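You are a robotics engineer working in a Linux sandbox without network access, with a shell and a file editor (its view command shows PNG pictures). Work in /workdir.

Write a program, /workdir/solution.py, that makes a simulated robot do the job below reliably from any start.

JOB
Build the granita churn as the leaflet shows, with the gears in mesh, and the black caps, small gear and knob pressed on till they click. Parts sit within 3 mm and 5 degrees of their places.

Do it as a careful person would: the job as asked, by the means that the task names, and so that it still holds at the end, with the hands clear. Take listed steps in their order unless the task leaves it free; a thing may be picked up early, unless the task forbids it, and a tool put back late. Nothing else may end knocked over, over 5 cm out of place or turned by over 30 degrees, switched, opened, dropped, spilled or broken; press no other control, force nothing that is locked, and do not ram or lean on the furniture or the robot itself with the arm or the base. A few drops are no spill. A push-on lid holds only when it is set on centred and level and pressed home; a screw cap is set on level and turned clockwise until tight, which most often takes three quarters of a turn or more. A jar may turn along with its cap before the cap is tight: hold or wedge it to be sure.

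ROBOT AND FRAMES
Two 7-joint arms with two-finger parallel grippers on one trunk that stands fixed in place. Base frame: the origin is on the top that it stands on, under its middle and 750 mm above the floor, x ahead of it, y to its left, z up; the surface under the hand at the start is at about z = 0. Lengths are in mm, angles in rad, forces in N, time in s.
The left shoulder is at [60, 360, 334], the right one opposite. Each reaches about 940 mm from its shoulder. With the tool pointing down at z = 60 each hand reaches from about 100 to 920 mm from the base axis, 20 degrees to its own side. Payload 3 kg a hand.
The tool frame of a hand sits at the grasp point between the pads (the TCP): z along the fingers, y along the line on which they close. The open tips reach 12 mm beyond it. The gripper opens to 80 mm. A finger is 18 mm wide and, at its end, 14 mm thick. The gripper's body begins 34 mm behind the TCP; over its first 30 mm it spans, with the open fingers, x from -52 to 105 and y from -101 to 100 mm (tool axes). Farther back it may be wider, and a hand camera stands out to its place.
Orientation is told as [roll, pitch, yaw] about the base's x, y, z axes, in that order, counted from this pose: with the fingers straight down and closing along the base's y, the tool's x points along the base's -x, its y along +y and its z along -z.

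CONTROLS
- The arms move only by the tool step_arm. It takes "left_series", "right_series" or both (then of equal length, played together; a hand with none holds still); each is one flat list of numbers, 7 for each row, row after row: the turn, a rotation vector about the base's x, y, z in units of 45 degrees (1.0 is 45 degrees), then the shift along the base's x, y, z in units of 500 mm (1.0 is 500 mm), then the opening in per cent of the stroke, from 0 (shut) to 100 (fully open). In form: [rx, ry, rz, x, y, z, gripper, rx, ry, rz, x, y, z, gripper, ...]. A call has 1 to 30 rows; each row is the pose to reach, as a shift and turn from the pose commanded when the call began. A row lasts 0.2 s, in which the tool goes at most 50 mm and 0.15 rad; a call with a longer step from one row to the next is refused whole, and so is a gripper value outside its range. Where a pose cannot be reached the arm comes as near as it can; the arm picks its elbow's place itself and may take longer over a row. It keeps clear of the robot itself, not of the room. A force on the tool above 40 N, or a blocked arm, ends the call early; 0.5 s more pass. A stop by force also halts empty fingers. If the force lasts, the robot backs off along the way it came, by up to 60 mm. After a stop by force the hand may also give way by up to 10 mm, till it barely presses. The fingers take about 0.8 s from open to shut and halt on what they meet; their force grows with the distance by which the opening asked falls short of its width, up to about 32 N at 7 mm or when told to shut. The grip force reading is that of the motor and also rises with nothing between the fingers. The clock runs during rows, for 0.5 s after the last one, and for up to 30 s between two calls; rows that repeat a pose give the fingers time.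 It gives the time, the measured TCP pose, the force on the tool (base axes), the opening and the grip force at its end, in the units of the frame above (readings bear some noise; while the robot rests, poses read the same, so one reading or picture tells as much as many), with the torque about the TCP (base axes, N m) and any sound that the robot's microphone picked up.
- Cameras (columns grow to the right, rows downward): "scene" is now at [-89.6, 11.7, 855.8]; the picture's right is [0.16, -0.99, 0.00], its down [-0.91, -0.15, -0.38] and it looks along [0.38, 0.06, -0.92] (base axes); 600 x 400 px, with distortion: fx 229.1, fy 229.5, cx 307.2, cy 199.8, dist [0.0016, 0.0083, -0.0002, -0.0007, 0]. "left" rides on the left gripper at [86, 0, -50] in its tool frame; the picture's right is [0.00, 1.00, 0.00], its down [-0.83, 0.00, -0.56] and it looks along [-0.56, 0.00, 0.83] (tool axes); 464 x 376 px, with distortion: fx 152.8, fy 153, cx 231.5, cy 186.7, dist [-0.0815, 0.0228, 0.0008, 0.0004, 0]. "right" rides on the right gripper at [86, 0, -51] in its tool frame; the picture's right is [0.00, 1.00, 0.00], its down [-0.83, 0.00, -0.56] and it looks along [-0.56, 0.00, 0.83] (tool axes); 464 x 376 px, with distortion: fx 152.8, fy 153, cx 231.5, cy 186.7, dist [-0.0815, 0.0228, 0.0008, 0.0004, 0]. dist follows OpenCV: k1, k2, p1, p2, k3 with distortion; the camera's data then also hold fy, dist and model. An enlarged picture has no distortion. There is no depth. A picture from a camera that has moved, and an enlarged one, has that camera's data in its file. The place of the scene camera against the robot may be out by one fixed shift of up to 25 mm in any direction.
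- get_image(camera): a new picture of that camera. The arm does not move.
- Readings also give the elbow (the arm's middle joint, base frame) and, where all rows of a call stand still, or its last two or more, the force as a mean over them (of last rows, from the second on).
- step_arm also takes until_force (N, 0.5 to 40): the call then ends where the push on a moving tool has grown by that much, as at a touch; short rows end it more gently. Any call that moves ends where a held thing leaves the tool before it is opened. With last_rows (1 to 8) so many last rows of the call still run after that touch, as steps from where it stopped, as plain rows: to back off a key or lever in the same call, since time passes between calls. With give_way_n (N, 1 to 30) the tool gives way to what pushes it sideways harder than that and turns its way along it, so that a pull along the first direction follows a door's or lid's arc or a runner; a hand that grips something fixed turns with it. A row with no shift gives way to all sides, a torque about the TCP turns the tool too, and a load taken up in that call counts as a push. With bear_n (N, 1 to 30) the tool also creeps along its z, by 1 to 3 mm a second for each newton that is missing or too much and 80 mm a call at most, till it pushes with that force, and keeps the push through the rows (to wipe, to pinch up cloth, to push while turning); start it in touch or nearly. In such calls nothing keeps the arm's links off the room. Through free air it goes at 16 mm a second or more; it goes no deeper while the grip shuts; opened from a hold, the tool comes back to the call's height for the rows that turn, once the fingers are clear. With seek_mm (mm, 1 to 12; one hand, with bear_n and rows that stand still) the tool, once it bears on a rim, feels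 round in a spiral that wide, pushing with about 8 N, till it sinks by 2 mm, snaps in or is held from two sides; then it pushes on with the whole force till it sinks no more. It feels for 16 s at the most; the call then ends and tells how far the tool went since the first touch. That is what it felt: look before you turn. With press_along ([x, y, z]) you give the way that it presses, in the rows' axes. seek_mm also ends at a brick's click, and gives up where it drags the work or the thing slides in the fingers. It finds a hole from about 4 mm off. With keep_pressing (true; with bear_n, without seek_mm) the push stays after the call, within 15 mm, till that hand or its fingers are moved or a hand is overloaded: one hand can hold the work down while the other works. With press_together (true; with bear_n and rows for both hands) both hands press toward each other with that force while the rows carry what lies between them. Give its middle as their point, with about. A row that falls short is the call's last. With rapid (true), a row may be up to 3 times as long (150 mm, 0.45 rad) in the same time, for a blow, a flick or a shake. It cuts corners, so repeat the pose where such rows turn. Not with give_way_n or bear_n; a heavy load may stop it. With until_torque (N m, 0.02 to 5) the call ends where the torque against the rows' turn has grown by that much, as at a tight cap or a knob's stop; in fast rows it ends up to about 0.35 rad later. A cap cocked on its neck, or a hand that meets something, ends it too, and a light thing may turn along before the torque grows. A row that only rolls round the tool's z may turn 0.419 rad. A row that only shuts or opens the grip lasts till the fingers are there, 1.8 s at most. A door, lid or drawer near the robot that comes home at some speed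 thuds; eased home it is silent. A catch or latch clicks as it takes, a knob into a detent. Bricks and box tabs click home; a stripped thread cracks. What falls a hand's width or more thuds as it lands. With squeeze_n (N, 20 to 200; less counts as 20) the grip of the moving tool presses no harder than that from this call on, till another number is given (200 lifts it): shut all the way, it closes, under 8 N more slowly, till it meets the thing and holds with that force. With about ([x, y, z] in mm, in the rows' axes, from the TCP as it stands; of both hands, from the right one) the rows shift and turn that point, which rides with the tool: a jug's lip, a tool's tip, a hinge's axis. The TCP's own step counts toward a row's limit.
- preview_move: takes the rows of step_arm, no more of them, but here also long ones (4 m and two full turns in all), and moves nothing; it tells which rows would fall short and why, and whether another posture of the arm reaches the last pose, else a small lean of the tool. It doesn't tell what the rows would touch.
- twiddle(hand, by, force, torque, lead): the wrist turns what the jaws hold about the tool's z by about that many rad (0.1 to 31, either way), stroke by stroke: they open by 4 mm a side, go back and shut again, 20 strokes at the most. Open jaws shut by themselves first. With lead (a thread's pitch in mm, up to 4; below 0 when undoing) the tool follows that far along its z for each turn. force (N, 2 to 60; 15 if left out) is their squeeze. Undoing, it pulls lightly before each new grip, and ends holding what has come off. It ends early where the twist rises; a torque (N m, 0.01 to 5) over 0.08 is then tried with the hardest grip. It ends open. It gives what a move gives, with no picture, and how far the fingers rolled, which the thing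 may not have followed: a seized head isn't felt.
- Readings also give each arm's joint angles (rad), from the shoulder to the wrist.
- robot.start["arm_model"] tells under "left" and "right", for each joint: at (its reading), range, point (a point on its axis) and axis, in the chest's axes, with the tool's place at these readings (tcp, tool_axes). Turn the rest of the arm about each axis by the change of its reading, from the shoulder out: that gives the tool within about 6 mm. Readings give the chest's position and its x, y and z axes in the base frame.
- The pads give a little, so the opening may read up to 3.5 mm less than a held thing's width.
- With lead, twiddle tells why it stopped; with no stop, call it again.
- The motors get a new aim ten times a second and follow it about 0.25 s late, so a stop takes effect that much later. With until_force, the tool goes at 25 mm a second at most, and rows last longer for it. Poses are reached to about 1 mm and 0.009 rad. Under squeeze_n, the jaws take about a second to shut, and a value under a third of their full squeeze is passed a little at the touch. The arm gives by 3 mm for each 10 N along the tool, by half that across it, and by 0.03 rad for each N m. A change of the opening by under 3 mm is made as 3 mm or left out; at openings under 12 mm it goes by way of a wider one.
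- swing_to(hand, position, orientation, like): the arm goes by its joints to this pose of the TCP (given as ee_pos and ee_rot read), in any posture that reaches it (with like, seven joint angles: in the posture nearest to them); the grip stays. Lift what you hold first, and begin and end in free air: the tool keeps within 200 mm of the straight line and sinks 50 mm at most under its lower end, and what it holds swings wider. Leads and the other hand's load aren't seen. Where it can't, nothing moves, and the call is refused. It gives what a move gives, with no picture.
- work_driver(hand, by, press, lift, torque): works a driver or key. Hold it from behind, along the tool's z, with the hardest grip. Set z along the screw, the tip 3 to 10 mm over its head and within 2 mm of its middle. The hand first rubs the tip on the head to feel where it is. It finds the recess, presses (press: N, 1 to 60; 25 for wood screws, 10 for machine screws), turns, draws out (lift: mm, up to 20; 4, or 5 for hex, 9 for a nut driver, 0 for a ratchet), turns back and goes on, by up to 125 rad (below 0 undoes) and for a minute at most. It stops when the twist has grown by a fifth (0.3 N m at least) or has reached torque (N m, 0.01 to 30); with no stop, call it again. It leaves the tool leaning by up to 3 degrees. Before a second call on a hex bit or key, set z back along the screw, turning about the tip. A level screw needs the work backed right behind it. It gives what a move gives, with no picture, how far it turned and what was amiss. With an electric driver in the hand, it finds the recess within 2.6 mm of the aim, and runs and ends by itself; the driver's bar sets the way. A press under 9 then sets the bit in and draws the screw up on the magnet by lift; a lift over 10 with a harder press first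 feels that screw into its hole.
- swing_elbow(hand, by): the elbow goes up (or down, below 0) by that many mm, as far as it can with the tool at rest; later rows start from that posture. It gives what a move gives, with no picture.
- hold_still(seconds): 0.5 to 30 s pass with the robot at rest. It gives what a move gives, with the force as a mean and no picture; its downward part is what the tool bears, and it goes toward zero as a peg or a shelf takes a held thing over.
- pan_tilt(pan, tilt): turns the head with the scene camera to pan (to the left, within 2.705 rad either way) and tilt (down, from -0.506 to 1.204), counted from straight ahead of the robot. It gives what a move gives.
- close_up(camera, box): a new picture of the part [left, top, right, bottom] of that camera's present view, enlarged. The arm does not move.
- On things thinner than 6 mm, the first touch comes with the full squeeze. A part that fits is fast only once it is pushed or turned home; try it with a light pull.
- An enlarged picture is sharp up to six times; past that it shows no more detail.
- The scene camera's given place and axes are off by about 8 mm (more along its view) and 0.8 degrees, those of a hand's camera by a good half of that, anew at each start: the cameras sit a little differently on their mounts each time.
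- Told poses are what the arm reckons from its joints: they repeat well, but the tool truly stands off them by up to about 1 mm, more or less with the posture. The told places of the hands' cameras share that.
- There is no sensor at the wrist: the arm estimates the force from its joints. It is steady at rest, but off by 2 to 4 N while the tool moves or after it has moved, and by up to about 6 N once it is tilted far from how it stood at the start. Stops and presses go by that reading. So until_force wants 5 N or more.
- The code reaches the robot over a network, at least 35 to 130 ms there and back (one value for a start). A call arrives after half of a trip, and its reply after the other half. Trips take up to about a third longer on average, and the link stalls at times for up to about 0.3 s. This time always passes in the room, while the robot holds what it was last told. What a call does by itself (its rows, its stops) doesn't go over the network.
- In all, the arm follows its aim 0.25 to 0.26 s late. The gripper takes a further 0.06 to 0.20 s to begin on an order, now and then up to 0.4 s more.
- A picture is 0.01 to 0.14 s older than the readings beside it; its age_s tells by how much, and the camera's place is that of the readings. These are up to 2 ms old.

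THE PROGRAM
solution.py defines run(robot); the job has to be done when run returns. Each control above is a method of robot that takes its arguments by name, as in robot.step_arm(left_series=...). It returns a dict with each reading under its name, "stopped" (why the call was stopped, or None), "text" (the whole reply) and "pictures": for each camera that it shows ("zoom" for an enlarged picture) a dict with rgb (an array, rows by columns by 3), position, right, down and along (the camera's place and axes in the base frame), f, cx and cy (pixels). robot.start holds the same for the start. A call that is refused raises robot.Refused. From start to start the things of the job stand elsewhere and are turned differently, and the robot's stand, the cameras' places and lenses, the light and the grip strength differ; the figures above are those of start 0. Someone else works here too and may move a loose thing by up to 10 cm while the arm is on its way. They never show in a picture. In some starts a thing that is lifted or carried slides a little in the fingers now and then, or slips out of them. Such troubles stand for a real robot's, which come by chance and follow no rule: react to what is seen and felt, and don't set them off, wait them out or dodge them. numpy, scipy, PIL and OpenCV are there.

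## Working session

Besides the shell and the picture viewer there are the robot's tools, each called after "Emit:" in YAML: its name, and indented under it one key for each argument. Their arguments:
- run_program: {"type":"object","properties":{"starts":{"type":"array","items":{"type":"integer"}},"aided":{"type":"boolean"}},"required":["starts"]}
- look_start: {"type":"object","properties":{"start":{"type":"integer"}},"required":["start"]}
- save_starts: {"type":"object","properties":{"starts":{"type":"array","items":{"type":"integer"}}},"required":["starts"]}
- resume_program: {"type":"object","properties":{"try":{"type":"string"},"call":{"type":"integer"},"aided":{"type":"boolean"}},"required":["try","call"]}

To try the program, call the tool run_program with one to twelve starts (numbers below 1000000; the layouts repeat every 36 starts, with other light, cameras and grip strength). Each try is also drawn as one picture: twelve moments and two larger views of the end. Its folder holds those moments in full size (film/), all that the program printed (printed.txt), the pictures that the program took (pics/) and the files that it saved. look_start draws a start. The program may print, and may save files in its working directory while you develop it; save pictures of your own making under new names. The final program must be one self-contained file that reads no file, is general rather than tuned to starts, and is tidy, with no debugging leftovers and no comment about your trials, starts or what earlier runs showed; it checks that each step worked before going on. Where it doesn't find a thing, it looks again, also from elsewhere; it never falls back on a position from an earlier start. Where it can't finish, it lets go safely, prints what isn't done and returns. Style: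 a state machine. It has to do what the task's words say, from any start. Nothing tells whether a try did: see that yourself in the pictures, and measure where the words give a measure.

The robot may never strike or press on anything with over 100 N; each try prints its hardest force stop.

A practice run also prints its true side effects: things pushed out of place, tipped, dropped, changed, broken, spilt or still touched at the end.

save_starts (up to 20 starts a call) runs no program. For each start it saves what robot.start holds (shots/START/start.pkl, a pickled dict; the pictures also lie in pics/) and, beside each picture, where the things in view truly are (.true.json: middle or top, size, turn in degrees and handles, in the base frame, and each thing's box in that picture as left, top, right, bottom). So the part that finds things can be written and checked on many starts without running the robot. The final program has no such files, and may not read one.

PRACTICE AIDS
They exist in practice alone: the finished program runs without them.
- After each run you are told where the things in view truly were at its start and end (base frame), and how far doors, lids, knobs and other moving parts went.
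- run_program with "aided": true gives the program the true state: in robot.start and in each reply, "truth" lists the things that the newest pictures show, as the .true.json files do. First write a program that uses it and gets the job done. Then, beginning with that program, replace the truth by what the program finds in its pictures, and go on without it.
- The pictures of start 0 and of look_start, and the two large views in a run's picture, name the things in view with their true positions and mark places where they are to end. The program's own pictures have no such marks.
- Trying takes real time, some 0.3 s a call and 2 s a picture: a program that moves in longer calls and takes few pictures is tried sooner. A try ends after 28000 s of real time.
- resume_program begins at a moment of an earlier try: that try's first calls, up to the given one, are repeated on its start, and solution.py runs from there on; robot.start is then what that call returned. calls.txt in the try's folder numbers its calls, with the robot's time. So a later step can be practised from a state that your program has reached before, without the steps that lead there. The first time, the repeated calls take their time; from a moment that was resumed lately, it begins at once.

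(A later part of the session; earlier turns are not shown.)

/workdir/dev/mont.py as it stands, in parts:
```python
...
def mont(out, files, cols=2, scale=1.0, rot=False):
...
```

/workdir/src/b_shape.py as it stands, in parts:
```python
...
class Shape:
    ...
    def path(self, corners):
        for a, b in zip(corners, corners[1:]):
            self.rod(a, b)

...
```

```bash
cd /workdir && cat src/f_hand.py dev/lib.py dev/show.py dev/mont.py
```

```text
# ---------------------------------------------------------------- driving the hands

class Trouble(Exception):
    """A step did not go as planned; the state machine decides what to do about it."""


class Hand:
    """One arm with its gripper and camera."""

    STROKE = 80.0

    def __init__(self, robot, name):
        self.robot, self.name, self.reading = robot, name, robot.start
        self.arm = Arm(robot.start['arm_model'][name], robot.start['chest position'])
        self.lens = robot.start['pictures'][name]
        self.mounts = [inverse(self.pose) @ camera_pose(self.lens)]
        self.correction = np.eye(4)
        self.opening = self.STROKE
        self.load = np.zeros((0, 4))
        self.heard = ''

    @property
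    def pose(self):
        pose = shift(*self.reading[self.name + '_ee_pos'])
        pose[:3, :3] = Rotation.from_euler('xyz', self.reading[self.name + '_ee_rot']).as_matrix()
        return pose @ POINTING_DOWN

    @property
    def joints(self):
        return np.array(self.reading[self.name + '_joint angles'])

    @property
    def gap(self):
        return self.reading[self.name + '_finger_gap']

    @property
    def force(self):
        return np.array(self.reading[self.name + '_force'])

    @property
    def mount(self):
        """Where the camera is told to sit on the tool, averaged over the readings."""
        mount = shift(*np.median([origin(pose) for pose in self.mounts], 0))
        mount[:3, :3] = Rotation.from_matrix([pose[:3, :3] for pose in self.mounts]).mean().as_matrix()
        return mount

    def note(self, reading):
        self.reading = reading
        self.heard += ' '.join(line for line in reading['text'].lower().splitlines() if 'sound' in line)
        return reading

    def rows(self, steps, **options):
        """Plays steps (shift, turn) from the commanded pose; tells whether all of them were played."""
        series = [float(value) for step in steps for value in
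                  (*np.divide(step[3:], PI / 4), *np.divide(step[:3], 500), 100 * self.opening / self.STROKE)]
        reading = self.note(self.robot.step_arm(**{self.name + '_series': series}, **options))
        if any('out of reach' in key for key in reading):
            raise Trouble(f'the {self.name} arm fell short of its pose')
        return not reading['stopped']

    def slide(self, way, turning=(0, 0, 0), pace=30.0, **options):
        """Moves the tool by `way` in a straight line, `pace` mm to a row."""
        count = int(np.clip(np.ceil(max(norm(way) / pace, norm(turning) / 0.11)), 1, 30))
        return self.rows(np.outer(np.arange(1, count + 1) / count, np.r_[way, turning]), **options)

    def move(self, pose, start=None, **options):
        start = self.pose if start is None else start
        return self.slide(origin(pose) - origin(start), rotvec_between(start, pose), **options)

    def grip(self, opening, **options):
        self.opening = float(np.clip(opening, 0, self.STROKE))
        self.rows(np.zeros((1, 6)), **options)

    def wait(self, seconds=0.5):
        self.note(self.robot.hold_still(seconds=seconds))

    def travel(self, goal, room):
        """Goes by the joints to a posture, on a way that is clear of the room."""
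        for _ in range(3):
            start = self.joints
            for way in itertools.islice(room.routes(self.arm, start, goal, self.load), 4):
                try:
                    for begin, end in zip([start] + way, way):
                        count = int(np.ceil(np.abs(end - begin)[:6].max() / 1.0 + 1e-6))
                        for joints in np.linspace(begin, end, count + 1)[1:]:
                            self.swing(joints)
                    return
                except self.robot.Refused:
                    if np.abs(self.joints - start).max() > 0.05:
                        break
            else:
                break
        raise Trouble(f'the {self.name} arm found no clear way')

    def swing(self, joints):
        pose = self.arm.tool(joints)
        angles = Rotation.from_matrix((pose @ POINTING_DOWN)[:3, :3]).as_euler('xyz')
        reading = self.note(self.robot.swing_to(hand=self.name, position=origin(pose).tolist(),
                                                orientation=angles.tolist(), like=joints.tolist()))
        if reading['stopped']:
            raise Trouble(f'the {self.name} arm was stopped on its way: {reading["stopped"]}')

    def view(self, picture):
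        told = camera_pose(picture)
        self.mounts = self.mounts[-40:] + [inverse(self.pose) @ told]
        tool = told @ inverse(self.mount)
        view = View(picture, told @ self.correction, [(hand_shape(round(self.gap)), tool)])
        view.hand, view.told, view.tool = self, told, tool
        return view

    def look(self, box):
        box = [int(round(value)) for value in box]
        return self.view(self.robot.close_up(camera=self.name, box=box)['pictures']['zoom'])

    def look_at(self, points, margin):
        """An enlarged picture that takes in the points and `margin` mm around them."""
        lens = self.lens
        local = carry(inverse(self.pose @ self.mount @ self.correction), np.atleast_2d(points))
        depth = np.maximum(local[:, 2:], 30)
        flat = np.clip(local[:, :2] / depth, -1.6, 1.6)
        square = (flat ** 2).sum(1, keepdims=True)
        bulge = 1 + lens['dist'][0] * square + lens['dist'][1] * square ** 2
        pixels = (lens['cx'], lens['cy']) + lens['f'] * flat * bulge
        extra = lens['f'] * margin / depth * np.sqrt(1 + square)
        size = np.array(lens['rgb'].shape[1::-1])
        low, high = (pixels - extra).min(0), (pixels + extra).max(0)
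        half = size / 2 * np.clip(((high - low) / size).max(), 1 / 6, 1)
        middle = np.clip((low + high) / 2, half, size - half)
        return self.look(np.r_[middle - half, middle + half])


def tool_at(x, y, z, heading=0.0, lean=0.0):
    """A tool pose; the camera looks along `heading`, and a positive `lean` lifts the camera's side."""
    return standing(x, y, z, heading) @ turn(Y * lean) @ POINTING_DOWN

import glob,sys,pickle
sys.path.insert(0,'/workdir/dev')
for _f in sorted(glob.glob('/workdir/src/*.py')):
    exec(compile(open(_f).read(),_f,'exec'))
from mont import mont
def tool_of(state,h):
    T=np.eye(4);T[:3,:3]=Rotation.from_euler('xyz',state[h+'_ee_rot']).as_matrix();T=T@POINTING_DOWN;T[:3,3]=state[h+'_ee_pos'];return T
def overlay(view,items,scale=1,flip=True,spacing=4,text=''):
    im=(255*(view.rgb[:,:,::-1]/255.)**0.75).astype(np.uint8)
    im=cv2.resize(im,None,fx=scale,fy=scale,interpolation=cv2.INTER_CUBIC)
    for shape,pose in items:
        pts,n,ex=visible_edges(shape,pose,view,spacing)
        for u,e in zip((view.project(carry(pose,pts))+0.5)*scale-0.5,ex):
            cv2.circle(im,(int(round(u[0]*16)),int(round(u[1]*16))),10,(255,0,255) if e.any() else (0,255,0),-1,cv2.LINE_AA,4)
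    if flip: im=im[::-1,::-1].copy()
    if text: cv2.putText(im,text,(3,14),0,0.5,(0,255,0),1)
    return im
def ba(build,dims,free_dims,poses,obs,mounts,pose_free=(0,1,5),reaches=(12,8,5,3,2,2,1.5),verbose=True,mount_sig=(5,5,5,.01,.01,.01),view_sig=None):
    """obs: (view, told camera pose, mount key or None, pose index). dims measured with poses and mounts."""
    dims=dict(dims);poses=[p.copy() for p in poses];mounts=dict(mounts)
    fm=[k for k in mounts if mount_sig is not None]
    tot={k:np.zeros(6) for k in mounts}
    vo=[np.zeros(6) for o in obs]
    for reach in reaches:
        n=len(free_dims)+len(poses)*len(pose_free)+6*len(fm);n0=n
        if view_sig is not None: n+=6*len(obs)
        J=[];r=[];w=[];vi=[]
        shape=build(dims); alt=[build({**dims,k:dims[k]+1e-3}) for k in free_dims]
        for io,(v,told,mk,pi) in enumerate(obs):
            v.pose=nudged(told@mounts[mk],vo[io]);pose=poses[pi]
            eye=carry(inverse(pose),origin(v.pose));sp=5*v.pixel_size(origin(pose))*1.00137
            P,D=shape.edges(eye,sp);keep=v.shows(carry(pose,P));keep[keep]=~shape.hides(P[keep],eye)
            if not keep.any(): continue
            P=P[keep];px=v.project(carry(pose,P));N,EX=edge_normals(shape,pose,v,P,D[keep])
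            off,s=nearest_edges(v,px,N,EX,reach);j=np.zeros((len(P),n));c=0
            for a in alt:
                P2=a.edges(eye,sp)[0]
                if len(P2)==len(keep): j[:,c]=((v.project(carry(pose,P2[keep]))-px)*N).sum(1)/1e-3
                c+=1
            for k,ax in enumerate(pose_free):
                j[:,c+pi*len(pose_free)+k]=((v.project(carry(nudged(pose,np.eye(6)[ax]*1e-4),P))-px)*N).sum(1)/1e-4
            c+=len(poses)*len(pose_free);p0=v.pose
            for ax in range(6):
                v.pose=nudged(p0,np.eye(6)[ax]*1e-4);d=((v.project(carry(pose,P))-px)*N).sum(1)/1e-4
                if mk in fm: j[:,c+6*fm.index(mk)+ax]=d
                if view_sig is not None: j[:,n0+6*io+ax]=d
            v.pose=p0;J.append(j);r.append(off);w.append(s);vi.append(np.full(len(s),io))
        J=np.vstack(J);r=np.concatenate(r);w=np.concatenate(w);vi=np.concatenate(vi)
        pr=np.full(n,1e-2);x0=np.zeros(n);c=len(free_dims)+len(poses)*len(pose_free)
        pr[:len(free_dims)]=0.5
        for i,k in enumerate(fm): pr[c+6*i:c+6*i+6]=1/np.array(mount_sig)**2;x0[c+6*i:c+6*i+6]=tot[k]
        if view_sig is not None: pr[n0:]=np.tile(10/np.array(view_sig)**2,len(obs));x0[n0:]=np.concatenate(vo)
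        x=np.zeros(n)
        for wd in reach*np.array([.6,.4,.3,.25,.25]):
            t=w/(1+((r-J@x)/wd)**2)**2;H=J.T*t@J+np.diag(pr);x=np.linalg.solve(H,J.T*t@r-pr*x0)
        for i,k in enumerate(free_dims): dims[k]+=x[i]
        for i in range(len(poses)):
            s=np.zeros(6);s[list(pose_free)]=x[len(free_dims)+i*len(pose_free):][:len(pose_free)];poses[i]=nudged(poses[i],s)
        for i,k in enumerate(fm): mounts[k]=nudged(mounts[k],x[c+6*i:c+6*i+6]);tot[k]+=x[c+6*i:c+6*i+6]
        if view_sig is not None:
            for i in range(len(obs)): vo[i]=vo[i]+x[n0+6*i:n0+6*i+6]
        e=r-J@x
    for io,(v,told,mk,pi) in enumerate(obs): v.pose=nudged(told@mounts[mk],vo[io])
    if verbose:
        sd=np.sqrt(np.diag(np.linalg.inv(H)))
        print('dims',{k:(round(float(dims[k]),2),round(float(sd[i]),2)) for i,k in enumerate(free_dims)})
        print('support',[round(float(np.mean((w>.25)[vi==i]&(abs(e[vi==i])<1.2))),2) for i in np.unique(vi)],'mad',round(np.median(abs(e[w>.25])),3))
        for p in poses: print('pose',origin(p).round(2),np.degrees(Rotation.from_matrix(p[:3,:3]).as_euler('xyz')).round(2))
        for k in fm: print('mount',k,tot[k][:3].round(2),np.degrees(tot[k][3:]).round(3))
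        if view_sig is not None: print('view rms',np.sqrt(np.mean(np.square(vo),0))[:3].round(2),np.degrees(np.sqrt(np.mean(np.square(vo),0))[3:]).round(3))
    return dims,poses,mounts
import sys,pickle,cv2,numpy as np
sys.path.insert(0,'/workdir/dev')
from mont import mont
# show.py run idxs cols scale
S=pickle.load(open(sys.argv[1]+'/shots.pkl','rb'))
idx=eval(sys.argv[2]); ims=[]
for i in idx:
    im=S[i]['rgb'][::-1,::-1,::-1].copy()
    im=(255*(im/255.)**0.75).astype(np.uint8)
    cv2.putText(im,f"{i} {S[i]['tag']}",(3,14),0,0.5,(0,255,0),1); ims.append(im)
mont('/tmp/a.png',ims,int(sys.argv[3]),float(sys.argv[4]))
print(len(S))
import sys, cv2, numpy as np
def mont(out, files, cols=2, scale=1.0, rot=False):
    ims=[cv2.imread(f) if isinstance(f,str) else f for f in files]
    if rot: ims=[i[::-1,::-1] for i in ims]
    ims=[cv2.resize(i,None,fx=scale,fy=scale,interpolation=cv2.INTER_CUBIC if scale>1 else cv2.INTER_AREA) for i in ims]
    h=max(i.shape[0] for i in ims); w=max(i.shape[1] for i in ims)
    rows=(len(ims)+cols-1)//cols
    M=np.zeros((rows*h,cols*w,3),np.uint8)
    for k,i in enumerate(ims):
        r,c=divmod(k,cols); M[r*h:r*h+i.shape[0],c*w:c*w+i.shape[1]]=i
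    cv2.imwrite(out,M)
if __name__=='__main__':
    a=sys.argv
    mont(a[1],a[5:],int(a[2]),float(a[3]),int(a[4]))
```

Emit:
run_program:
  starts: [0,2,6,10]
  aided: true

```text
start 0: the program ran to its end; ended at 100 s after 86 calls; force stops 0; side effects: none; picture: runs/007_start0/film.png
truly, at the start (base frame, mm): churn stand middle [391.0, 16.0, 82.0], turned -91.0 degrees; chiller pack middle [246.0, 17.0, 47.0], turned -96.0 degrees; chiller pack middle [402.0, 329.0, 47.0], turned 159.0 degrees; chiller pack middle [260.0, 122.0, 47.0], turned -88.0 degrees; chiller pack middle [153.0, 188.0, 47.0], turned 117.0 degrees; freezing can middle [433.0, 212.0, 53.0], turned 134.0 degrees; churn paddle middle [455.0, -192.0, 75.0], turned -15.0 degrees; can lid middle [204.0, 337.0, 14.0], turned 14.0 degrees; gear bridge middle [147.0, 20.0, 13.0], turned -114.0 degrees; large gear middle [233.0, -217.0, 13.0], turned -87.0 degrees; locking cap middle [221.0, -106.0, 9.0], turned -68.0 degrees; locking cap middle [55.0, -239.0, 9.0], turned -131.0 degrees; small gear middle [351.0, -253.0, 11.0], turned 113.0 degrees; crank knob middle [276.0, -315.0, 9.0], turned -19.0 degrees; leaflet middle [621.0, 86.0, 133.0], turned -89.0 degrees; granita pot middle [280.0, -565.0, 28.0], turned -90.0 degrees
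truly, at the end (base frame, mm): churn stand middle [391.0, 16.0, 82.0], turned -91.0 degrees; chiller pack middle [246.0, 17.0, 47.0], turned -96.0 degrees; chiller pack middle [402.0, 329.0, 47.0], turned 159.0 degrees; chiller pack middle [260.0, 122.0, 47.0], turned -88.0 degrees; chiller pack middle [153.0, 188.0, 47.0], turned 117.0 degrees; freezing can middle [433.0, 212.0, 53.0], turned 134.0 degrees; churn paddle middle [455.0, -192.0, 75.0], turned -15.0 degrees; can lid middle [204.0, 337.0, 14.0], turned 14.0 degrees; gear bridge middle [147.0, 20.0, 13.0], turned -114.0 degrees; large gear middle [233.0, -217.0, 13.0], turned -87.0 degrees; locking cap middle [221.0, -106.0, 9.0], turned -68.0 degrees; locking cap middle [55.0, -239.0, 9.0], turned -131.0 degrees; small gear middle [351.0, -253.0, 11.0], turned 113.0 degrees; crank knob middle [276.0, -315.0, 9.0], turned -19.0 degrees
clock 52.1

start 2: the program ran to its end; ended at 100 s after 82 calls; force stops 0; side effects: none; picture: runs/007_start2/film.png
truly, at the start (base frame, mm): churn stand middle [355.0, -149.0, 82.0], turned -89.0 degrees; chiller pack middle [583.0, 131.0, 47.0], turned -162.0 degrees; chiller pack middle [252.0, 112.0, 47.0], turned -174.0 degrees; chiller pack middle [503.0, -194.0, 47.0], turned -83.0 degrees; chiller pack middle [491.0, -90.0, 47.0], turned -114.0 degrees; freezing can middle [366.0, 80.0, 53.0], turned 109.0 degrees; churn paddle middle [362.0, -325.0, 75.0], turned -174.0 degrees; can lid middle [151.0, 10.0, 14.0], turned 65.0 degrees; gear bridge middle [140.0, -188.0, 13.0], turned -116.0 degrees; large gear middle [380.0, -441.0, 13.0], turned -98.0 degrees; locking cap middle [244.0, -215.0, 9.0], turned 105.0 degrees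; locking cap middle [288.0, -333.0, 9.0], turned -85.0 degrees; small gear middle [260.0, -534.0, 11.0], turned -143.0 degrees; crank knob middle [271.0, -458.0, 9.0], turned -35.0 degrees; leaflet middle [632.0, -129.0, 133.0], turned -90.0 degrees; granita pot middle [280.0, -715.0, 28.0], turned -90.0 degrees
truly, at the end (base frame, mm): churn stand middle [355.0, -149.0, 82.0], turned -89.0 degrees; chiller pack middle [583.0, 131.0, 47.0], turned -162.0 degrees; chiller pack middle [252.0, 112.0, 47.0], turned -174.0 degrees; chiller pack middle [503.0, -194.0, 47.0], turned -83.0 degrees; chiller pack middle [491.0, -90.0, 47.0], turned -114.0 degrees; freezing can middle [366.0, 80.0, 53.0], turned 109.0 degrees; churn paddle middle [362.0, -325.0, 75.0], turned -174.0 degrees; can lid middle [151.0, 10.0, 14.0], turned 65.0 degrees; gear bridge middle [140.0, -188.0, 13.0], turned -116.0 degrees; large gear middle [380.0, -441.0, 13.0], turned -98.0 degrees; locking cap middle [244.0, -215.0, 9.0], turned 105.0 degrees; locking cap middle [288.0, -333.0, 9.0], turned -85.0 degrees; small gear middle [260.0, -534.0, 11.0], turned -143.0 degrees; granita pot middle [195.0, -800.0, 28.0], turned -90.0 degrees; granita pot middle [280.0, -800.0, 28.0], turned -90.0 degrees; granita pot middle [195.0, -715.0, 28.0], turned -90.0 degrees
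clock 55.9
no posture right [ 306.19835707 -183.90558189  270.        ]
no posture left [ 425.20135383 -270.1270817   290.        ]

start 6: the program ran to its end; ended at 92 s after 78 calls; force stops 3, the hardest at 74 N; side effects: none; picture: runs/007_start6/film.png
truly, at the start (base frame, mm): churn stand middle [369.0, -380.0, 82.0], turned -90.0 degrees; chiller pack middle [106.0, -135.0, 47.0], turned 127.0 degrees; chiller pack middle [455.0, -60.0, 47.0], turned 160.0 degrees; chiller pack middle [350.0, -25.0, 47.0], turned -11.0 degrees; chiller pack middle [147.0, -223.0, 47.0], turned 119.0 degrees; freezing can middle [433.0, -175.0, 53.0], turned -66.0 degrees; can lid middle [253.0, -181.0, 14.0], turned 106.0 degrees; gear bridge middle [245.0, -380.0, 13.0], turned -90.0 degrees; large gear middle [487.0, -384.0, 13.0], turned -100.0 degrees; locking cap middle [155.0, -432.0, 9.0], turned -52.0 degrees; locking cap middle [331.0, -568.0, 9.0], turned -99.0 degrees; small gear middle [459.0, -568.0, 11.0], turned 6.0 degrees; crank knob middle [158.0, -298.0, 9.0], turned -62.0 degrees; press spindle middle [425.0, 35.0, 31.0], turned -90.0 degrees; handwheel middle [515.0, 60.0, 9.0], turned -90.0 degrees; spindle holder middle [425.0, 35.0, 15.0], turned -90.0 degrees
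truly, at the end (base frame, mm): churn stand middle [369.0, -380.0, 82.0], turned -90.0 degrees; chiller pack middle [106.0, -135.0, 47.0], turned 127.0 degrees; chiller pack middle [455.0, -60.0, 47.0], turned 160.0 degrees; chiller pack middle [350.0, -25.0, 47.0], turned -11.0 degrees; chiller pack middle [147.0, -223.0, 47.0], turned 119.0 degrees; freezing can middle [433.0, -175.0, 53.0], turned -66.0 degrees; churn paddle middle [96.0, -610.0, 75.0], turned -83.0 degrees; can lid middle [253.0, -181.0, 14.0], turned 106.0 degrees; gear bridge middle [245.0, -380.0, 13.0], turned -90.0 degrees; large gear middle [487.0, -384.0, 13.0], turned -100.0 degrees; locking cap middle [155.0, -432.0, 9.0], turned -52.0 degrees; locking cap middle [331.0, -568.0, 9.0], turned -99.0 degrees; small gear middle [459.0, -568.0, 11.0], turned 6.0 degrees; crank knob middle [158.0, -298.0, 9.0], turned -62.0 degrees; granita pot middle [195.0, -965.0, 28.0], turned -90.0 degrees
the left arm was stopped on its way: stopped (left hand): the force on the tool passed its limit at 74 N (the readings are from after the stop); the commanded pose is now the measured one [200. 820. 450.]
the left arm was stopped on its way: stopped (left hand): the force on the tool passed its limit at 40 N (the readings are from after the stop); the commanded pose is now the measured one [200. 820. 450.]
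clock 53.8
no posture right [ 309.12404009 -376.14391067  270.        ]
no posture left [ 378.74836427 -377.77078624  250.        ]
no posture left [ 422.95151605 -509.18681789  290.        ]
no posture left [ 361.79589904 -386.93548335  250.        ]
the left arm was stopped on its way: stopped (left hand): the force on the tool passed its limit at 46 N (the readings are from after the stop); the commanded pose is now the measured one [200. 820. 450.]

start 10: the program ran to its end; ended at 84 s after 78 calls; force stops 6, the hardest at 49 N; side effects: none; picture: runs/007_start10/film.png
truly, at the start (base frame, mm): churn stand middle [354.0, -471.0, 82.0], turned -177.0 degrees; chiller pack middle [207.0, -430.0, 47.0], turned -88.0 degrees; chiller pack middle [379.0, -203.0, 47.0], turned 103.0 degrees; chiller pack middle [470.0, -202.0, 47.0], turned -91.0 degrees; chiller pack middle [250.0, -189.0, 47.0], turned -172.0 degrees; freezing can middle [414.0, -322.0, 53.0], turned -106.0 degrees; churn paddle middle [172.0, -651.0, 75.0], turned -26.0 degrees; can lid middle [283.0, -272.0, 14.0], turned -81.0 degrees; gear bridge middle [340.0, -660.0, 13.0], turned 52.0 degrees; large gear middle [159.0, -785.0, 13.0], turned -146.0 degrees; locking cap middle [292.0, -801.0, 9.0], turned 101.0 degrees; locking cap middle [353.0, -784.0, 9.0], turned -14.0 degrees; small gear middle [187.0, -292.0, 11.0], turned -110.0 degrees; crank knob middle [145.0, -449.0, 9.0], turned -171.0 degrees; press spindle middle [425.0, -65.0, 31.0], turned -90.0 degrees; handwheel middle [515.0, -40.0, 9.0], turned -90.0 degrees
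truly, at the end (base frame, mm): churn stand middle [354.0, -471.0, 82.0], turned -177.0 degrees; chiller pack middle [207.0, -430.0, 47.0], turned -88.0 degrees; chiller pack middle [379.0, -203.0, 47.0], turned 103.0 degrees; chiller pack middle [470.0, -202.0, 47.0], turned -91.0 degrees; chiller pack middle [250.0, -189.0, 47.0], turned -172.0 degrees; freezing can middle [414.0, -322.0, 53.0], turned -106.0 degrees; churn paddle middle [172.0, -651.0, 75.0], turned -26.0 degrees; can lid middle [283.0, -272.0, 14.0], turned -81.0 degrees; gear bridge middle [340.0, -660.0, 13.0], turned 52.0 degrees; large gear middle [159.0, -785.0, 13.0], turned -146.0 degrees; locking cap middle [292.0, -801.0, 9.0], turned 101.0 degrees; locking cap middle [353.0, -784.0, 9.0], turned -14.0 degrees; small gear middle [187.0, -292.0, 11.0], turned -110.0 degrees; crank knob middle [145.0, -449.0, 9.0], turned -171.0 degrees
the left arm was stopped on its way: stopped (left hand): the force on the tool passed its limit at 40 N (the readings are from after the stop); the commanded pose is now the measured one [200. 820. 450.]
the left arm was stopped on its way: stopped (left hand): the force on the tool passed its limit at 40 N (the readings are from after the stop); the commanded pose is now the measured one [240. 660. 400.]
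the left arm was stopped on its way: stopped (left hand): the force on the tool passed its limit at 46 N (the readings are from after the stop); the commanded pose is now the measured one [270. 660. 400.]
the left arm was stopped on its way: stopped (left hand): the force on the tool passed its limit at 46 N (the readings are from after the stop); the commanded pose is now the measured one [300. 660. 400.]
the left arm was stopped on its way: stopped (left hand): the force on the tool passed its limit at 49 N (the readings are from after the stop); the commanded pose is now the measured one [200. 820. 450.]
clock 51.8
no posture right [ 297.86353974 -449.81751125  270.        ]
no posture left [ 363.85722776 -469.31623611  250.        ]
the left arm found no clear way [ 333.99198291 -414.43429261  270.        ]
no posture left [ 400.68537321 -602.98665057  290.        ]
no posture left [ 346.42143499 -477.52421278  250.        ]
no posture left [ 346.95604398 -463.90192395  250.        ]
the left arm was stopped on its way: stopped (left hand): the force on the tool passed its limit at 40 N (the readings are from after the stop); the commanded pose is now the measured one [200. 820. 450.]
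```

View /workdir/runs/007_start10/film.png

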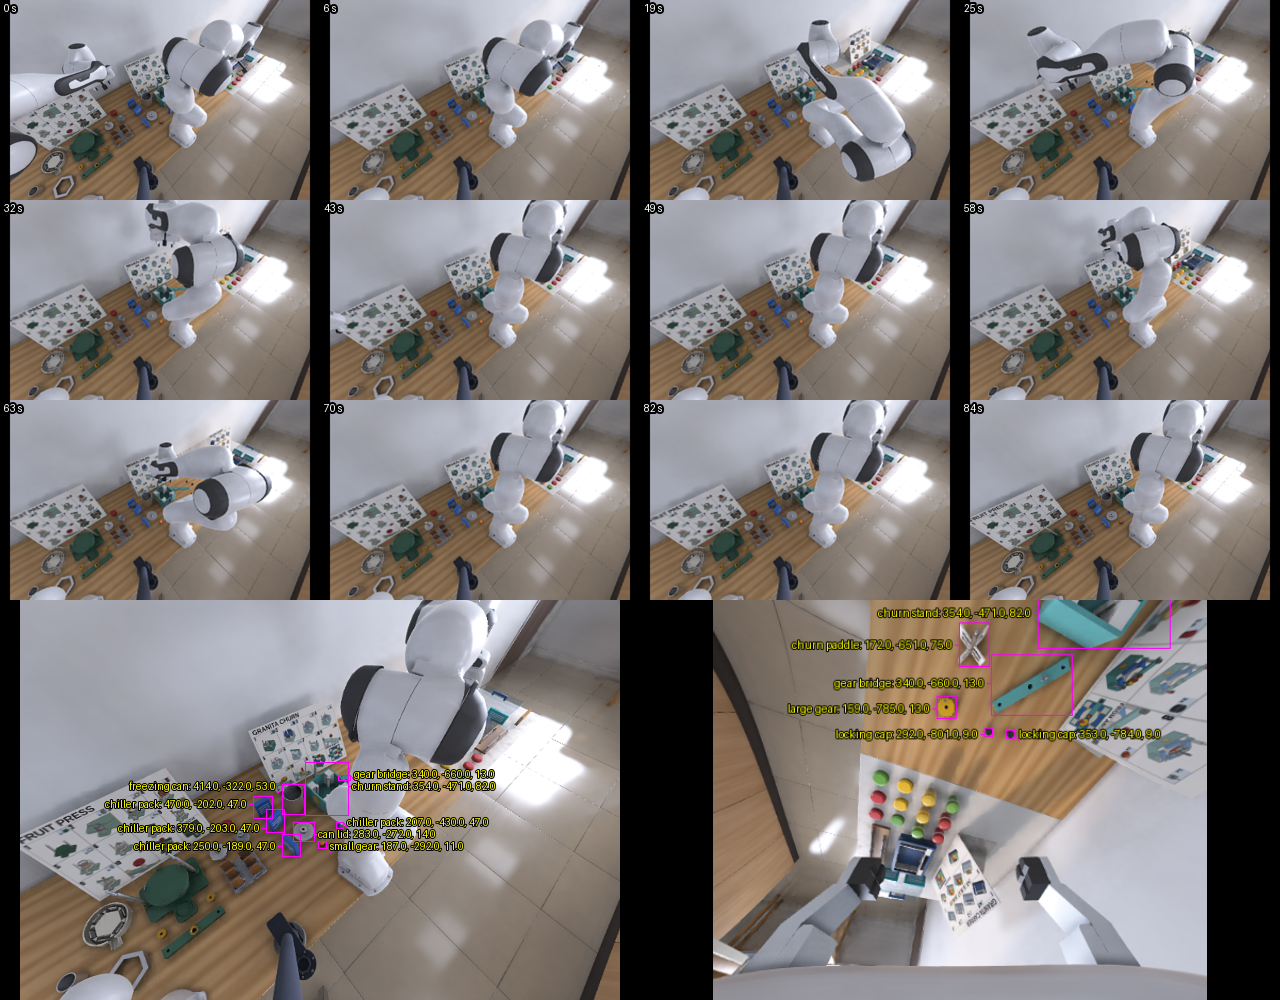

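```bash
cd /workdir && ls runs/007_start10 runs/007_start10/film && head -c 3000 runs/007_start10/calls.txt
```

```text
runs/007_start10:
calls.txt
film
film.png
pics
printed.txt
shots.pkl
solution.py
truth.pkl

runs/007_start10/film:
00_0s.png
01_6s.png
02_19s.png
03_25s.png
04_32s.png
05_43s.png
06_49s.png
07_58s.png
08_63s.png
09_70s.png
10_82s.png
11_84s.png
1 1.9 s swing_to
2 4.6 s swing_to
3 5.9 s swing_to
4 7.7 s swing_to
5 7.8 s close_up
6 7.8 s get_image
7 9.9 s swing_to
8 12.2 s swing_to
9 12.2 s close_up
10 12.3 s get_image
11 14.2 s swing_to
12 14.2 s close_up
13 14.3 s get_image
14 16.6 s swing_to
15 16.6 s close_up
16 16.7 s get_image
17 19.4 s swing_to
18 19.5 s close_up
19 19.5 s get_image
20 21.4 s swing_to
21 21.5 s close_up
22 21.6 s get_image
23 23.1 s swing_to
24 23.2 s close_up
25 23.2 s get_image
26 25.4 s swing_to
27 25.4 s close_up
28 25.5 s get_image
29 27.1 s swing_to
30 27.2 s close_up
31 27.2 s get_image
32 29.2 s swing_to
33 31.9 s swing_to
34 34.0 s swing_to
35 36.4 s swing_to
36 38.1 s swing_to
37 38.1 s close_up
38 38.2 s get_image
39 40.9 s swing_to
40 41.0 s close_up
41 41.0 s get_image
42 43.3 s swing_to
43 43.4 s close_up
44 43.5 s get_image
45 45.2 s swing_to
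46 45.3 s close_up
47 45.4 s get_image
48 47.4 s swing_to
49 47.4 s close_up
50 47.5 s get_image
51 48.8 s swing_to
52 49.8 s swing_to
53 50.8 s swing_to
54 51.8 s swing_to
55 51.9 s get_image
56 51.9 s close_up
57 55.4 s swing_to
58 55.5 s close_up
59 58.1 s swing_to
60 58.2 s close_up
61 60.5 s swing_to
62 60.6 s close_up
63 63.4 s swing_to
64 63.4 s close_up
65 67.6 s swing_to
66 70.1 s swing_to
67 72.5 s swing_to
68 74.0 s swing_to
69 75.3 s swing_to
70 76.4 s swing_to
71 79.2 s swing_to
72 82.1 s swing_to
73 83.6 s swing_to
```

```bash
cd /workdir && python3 - <<'E'
import pickle
S=pickle.load(open('runs/007_start10/shots.pkl','rb'))
for i,s in enumerate(S): print(i,s['tag'],s['cam'],[round(v) for v in s['position']])
E
python3 dev/show.py runs/007_start10 "[19,21,23,25,27,28]" 3 1.0
```

```text
0 survey right [154, -880, 450]
1 wide right [154, -880, 450]
2 survey right [334, -769, 451]
3 wide right [334, -769, 451]
4 survey right [153, -659, 450]
5 wide right [153, -659, 450]
6 survey right [333, -550, 451]
7 wide right [333, -550, 451]
8 survey right [154, -440, 450]
9 wide right [154, -440, 450]
10 survey right [334, -329, 450]
11 wide right [334, -329, 450]
12 survey right [154, -220, 450]
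13 wide right [154, -220, 450]
14 survey right [334, -109, 450]
15 wide right [334, -109, 450]
16 survey right [154, 1, 450]
17 wide right [154, 1, 451]
18 survey left [334, 111, 451]
19 wide left [334, 111, 451]
20 survey left [154, 220, 451]
21 wide left [154, 220, 451]
22 survey left [333, 330, 451]
23 wide left [333, 330, 451]
24 survey left [154, 440, 451]
25 wide left [153, 440, 451]
26 survey left [334, 551, 451]
27 wide left [334, 551, 451]
28 scene left [-92, -59, 871]
29 scene left [-92, -59, 871]
30 stand right [368, -396, 301]
31 stand right [425, -498, 367]
32 stand right [303, -527, 300]
33 stand right [407, -526, 300]
34
```

View /tmp/a.png

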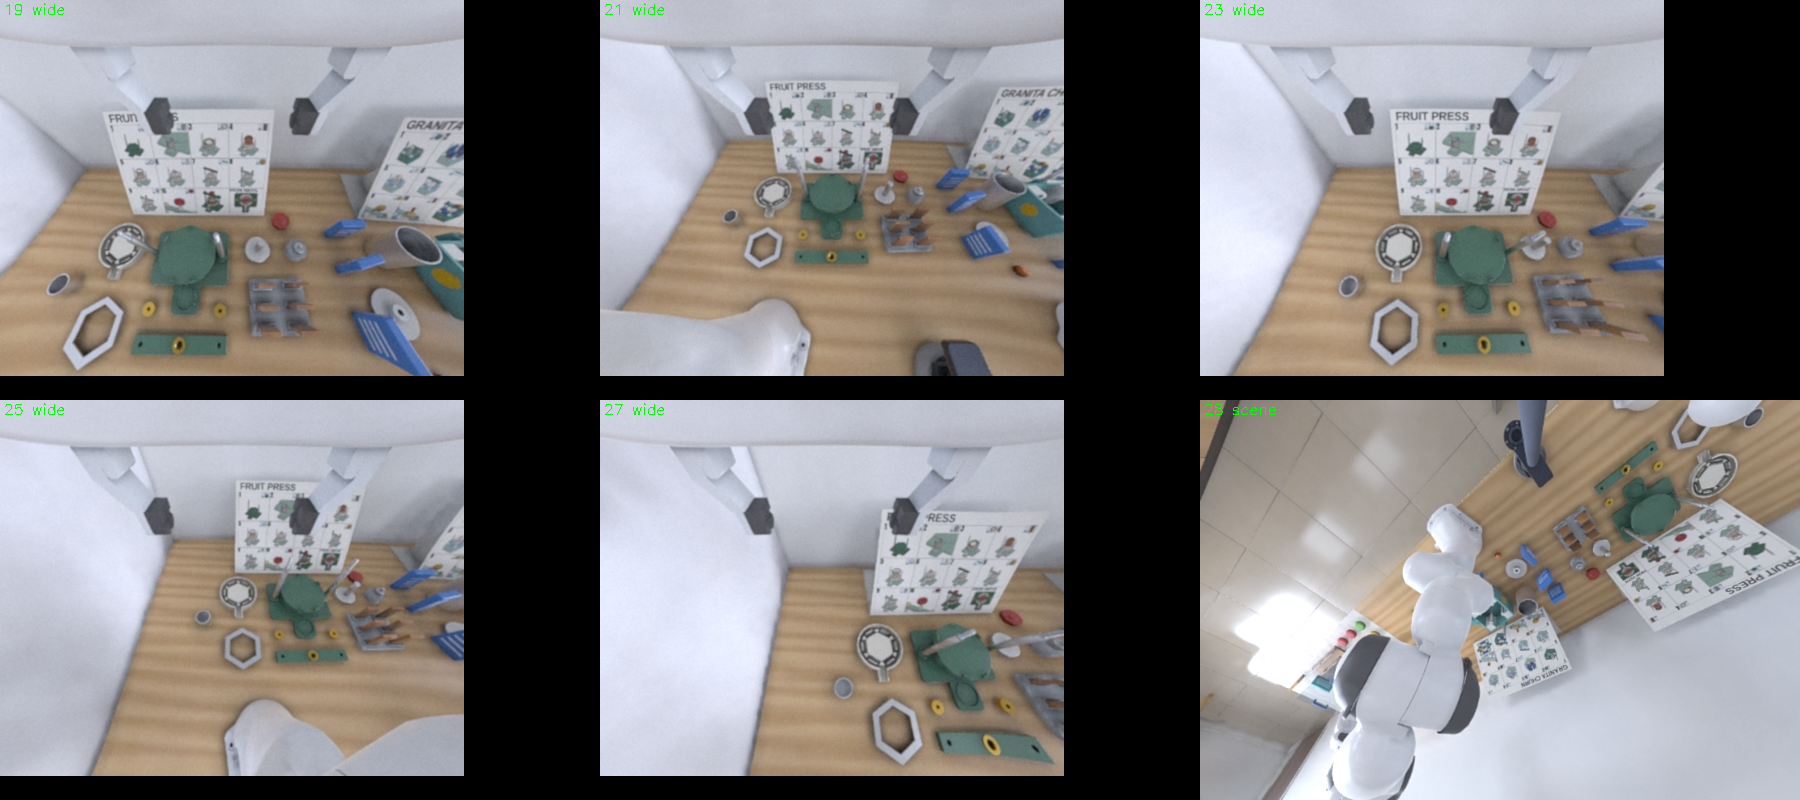

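```bash
cd /workdir && python3 - <<'E'
import json,glob,pickle
import numpy as np
for n in range(36):
    T={}
    for f in glob.glob(f'shots/{n}/pics/*.true.json'):
        for t in json.load(open(f))['things']: T[(t['name'],tuple(t['centre']))]=t
    S=pickle.load(open(f'shots/{n}/start.pkl','rb'))
    own=['churn stand','chiller pack','freezing can','churn paddle','can lid','gear bridge','large gear','locking cap','small gear','crank knob']
    o={}
    for (k,c) in T:
        if k not in own: o.setdefault(k,[]).append(tuple(int(v) for v in c[:2]))
    P=np.array([c for k,c in T if k in own])
    print(n,'L',np.round(S['left_ee_pos']),'R',np.round(S['right_ee_pos']),'parts y',P[:,1].min(),P[:,1].max(),{k:sorted(v)[:1] for k,v in o.items() if k in('press spindle','granita pot','press base','handwheel')}, o.get('leaflet'))
E
```

```text
0 L [537. 125. 349.] R [ 415. -376.  379.] parts y -315.0 337.0 {'granita pot': [(280, -565)]} [(621, 86)]
1 L [630. 114. 365.] R [ 546. -389.  346.] parts y -363.0 307.0 {'granita pot': [(280, -565)]} [(632, 20)]
2 L [557. -56. 311.] R [ 297. -435.  370.] parts y -534.0 131.0 {'granita pot': [(280, -715)]} [(632, -129)]
3 L [543.  -7. 316.] R [ 522. -407.  350.] parts y -331.0 244.0 {} [(632, -80)]
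4 L [549. 111. 304.] R [ 606. -297.  330.] parts y -343.0 258.0 {'press spindle': [(375, 335)]} [(582, -80)]
5 L [509. 183. 357.] R [ 535. -254.  296.] parts y -314.0 371.0 {'press spindle': [(425, 435)]} [(632, 20)]
6 L [571. -81. 324.] R [ 379. -442.  369.] parts y -568.0 -25.0 {'press spindle': [(425, 35)], 'handwheel': [(515, 60)]} None
7 L [477. -90. 357.] R [ 374. -556.  339.] parts y -536.0 176.0 {'granita pot': [(195, -765)]} [(574, -187)]
8 L [530.  -4. 350.] R [ 415. -342.  296.] parts y -490.0 293.0 {'granita pot': [(280, -665)]} [(632, -80)]
9 L [558. 145. 272.] R [ 467. -301.  295.] parts y -339.0 323.0 {'press spindle': [(425, 435)]} [(622, 30)]
10 L [552. -89. 290.] R [  69. -780.  356.] parts y -801.0 -189.0 {'press spindle': [(425, -65)], 'handwheel': [(515, -40)]} None
11 L [485. -18. 329.] R [ 426. -350.  310.] parts y -406.0 290.0 {'granita pot': [(280, -665)]} [(587, -41)]
12 L [555. -74. 318.] R [ 449. -527.  302.] parts y -541.0 223.0 {'granita pot': [(280, -715)]} [(614, -87)]
13 L [ 561. -100.  317.] R [ 379. -489.  300.] parts y -463.0 209.0 {'granita pot': [(280, -715)]} [(632, -130)]
14 L [626. 105. 300.] R [ 459. -386.  289.] parts y -321.0 302.0 {'granita pot': [(280, -565)]} [(622, -49)]
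15 L [548. 276. 286.] R [ 615. -174.  354.] parts y -260.0 385.0 {'press spindle': [(425, 435)]} [(627, -50)]
16 L [561. 122. 348.] R [ 457. -362.  336.] parts y -399.0 358.0 {'granita pot': [(280, -565)]} [(623, -78)]
17 L [556.  52. 290.] R [ 367. -365.  327.] parts y -490.0 223.0 {'press spindle': [(425, 335)]} [(633, -97)]
18 L [632.  96. 296.] R [ 400. -392.  369.] parts y -465.0 249.0 {'handwheel': [(515, 360)]} [(632, -80)]
19 L [630. 194. 312.] R [ 549. -328.  329.] parts y -293.0 303.0 {'handwheel': [(515, 460)]} [(632, 20)]
20 L [562. 157. 356.] R [ 490. -274.  325.] parts y -322.0 347.0 {'press spindle': [(425, 435)]} [(623, 65)]
21 L [484.  36. 281.] R [ 447. -348.  298.] parts y -438.0 216.0 {'press spindle': [(425, 285)]} [(632, -130)]
22 L [557. 179. 286.] R [ 407. -327.  372.] parts y -332.0 346.0 {'press spindle': [(425, 435)]} [(623, 39)]
23 L [536.  26. 288.] R [ 387. -411.  352.] parts y -457.0 271.0 {'press spindle': [(425, 335)]} [(632, -80)]
24 L [484. -26. 300.] R [ 446. -503.  381.] parts y -436.0 165.0 {'press spindle': [(425, 285)]} [(632, -130)]
25 L [566. 286. 358.] R [ 567. -263.  363.] parts y -313.0 381.0 {'press spindle': [(425, 435)]} [(632, 20)]
26 L [666. 201. 315.] R [ 599. -329.  308.] parts y -345.0 332.0 {'handwheel': [(515, 460)]} [(630, 54)]
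27 L [580. 109. 365.] R [ 482. -423.  302.] parts y -382.0 316.0 {'granita pot': [(280, -565)]} [(623, 55)]
28 L [556. -44. 312.] R [  69. -780.  302.] parts y -770.0 -151.0 {'handwheel': [(515, -40)], 'press spindle': [(425, -65)]} None
29 L [484.  31. 286.] R [ 436. -350.  367.] parts y -442.0 301.0 {'press spindle': [(375, 385)]} [(578, -33)]
30 L [593.  67. 276.] R [ 468. -447.  312.] parts y -392.0 340.0 {'granita pot': [(280, -615)]} [(609, -14)]
31 L [552. -93. 350.] R [  69. -780.  277.] parts y -764.0 -32.0 {} None
32 L [518.  28. 275.] R [ 474. -458.  286.] parts y -259.0 310.0 {'granita pot': [(280, -565)]} [(618, -106)]
33 L [597. 241. 321.] R [ 471. -260.  286.] parts y -320.0 380.0 {'handwheel': [(465, 510)], 'granita pot': [(230, -515)]} [(582, 70)]
34 L [632.  33. 354.] R [ 504. -480.  369.] parts y -369.0 399.0 {'granita pot': [(280, -565)]} [(611, 38)]
35 L [595.  14. 376.] R [ 695. -360.  241.] parts y -393.0 335.0 {} [(624, 48)]
```

```bash
cd /workdir && python3 dev/show.py runs/007_start6 "list(range(0,28,2))" 4 1.0
```

```text
38
```

View /tmp/a.png

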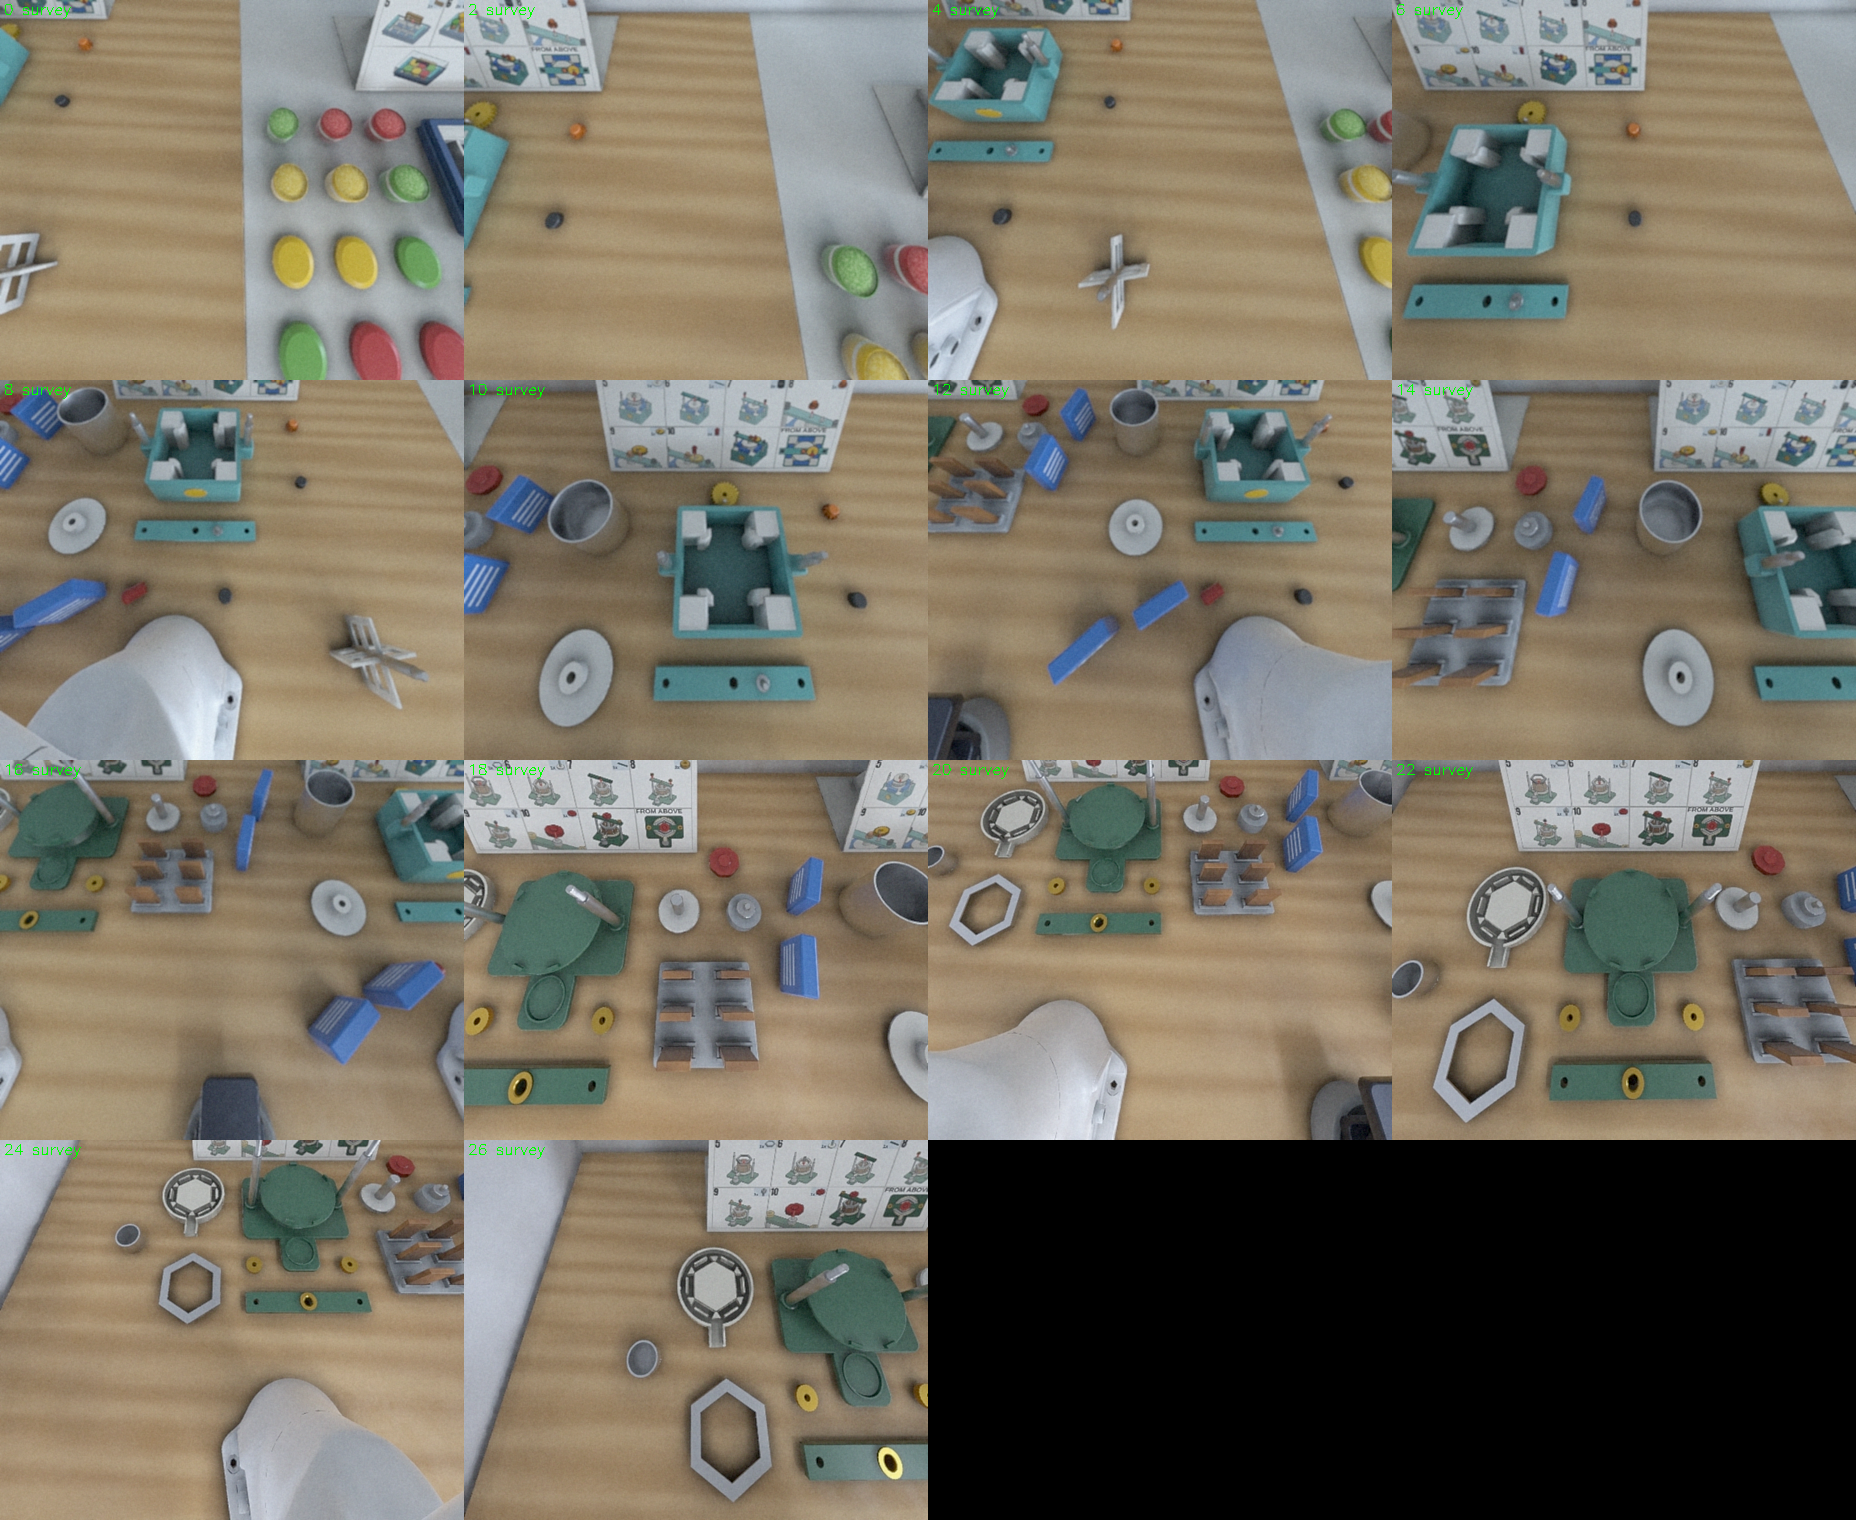

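```bash
cd /workdir && python3 - <<'E'
import sys,cv2;sys.path.insert(0,'dev')
from mont import mont
ims=[]
for n in range(36):
    im=cv2.imread(f'shots/{n}/pics/000_scene.png')[60:330,110:500].copy()
    cv2.putText(im,str(n),(3,24),0,0.9,(0,0,255),2);ims.append(im)
mont('/tmp/a.png',ims,6,0.8)
E
```

```text
(no output)
```

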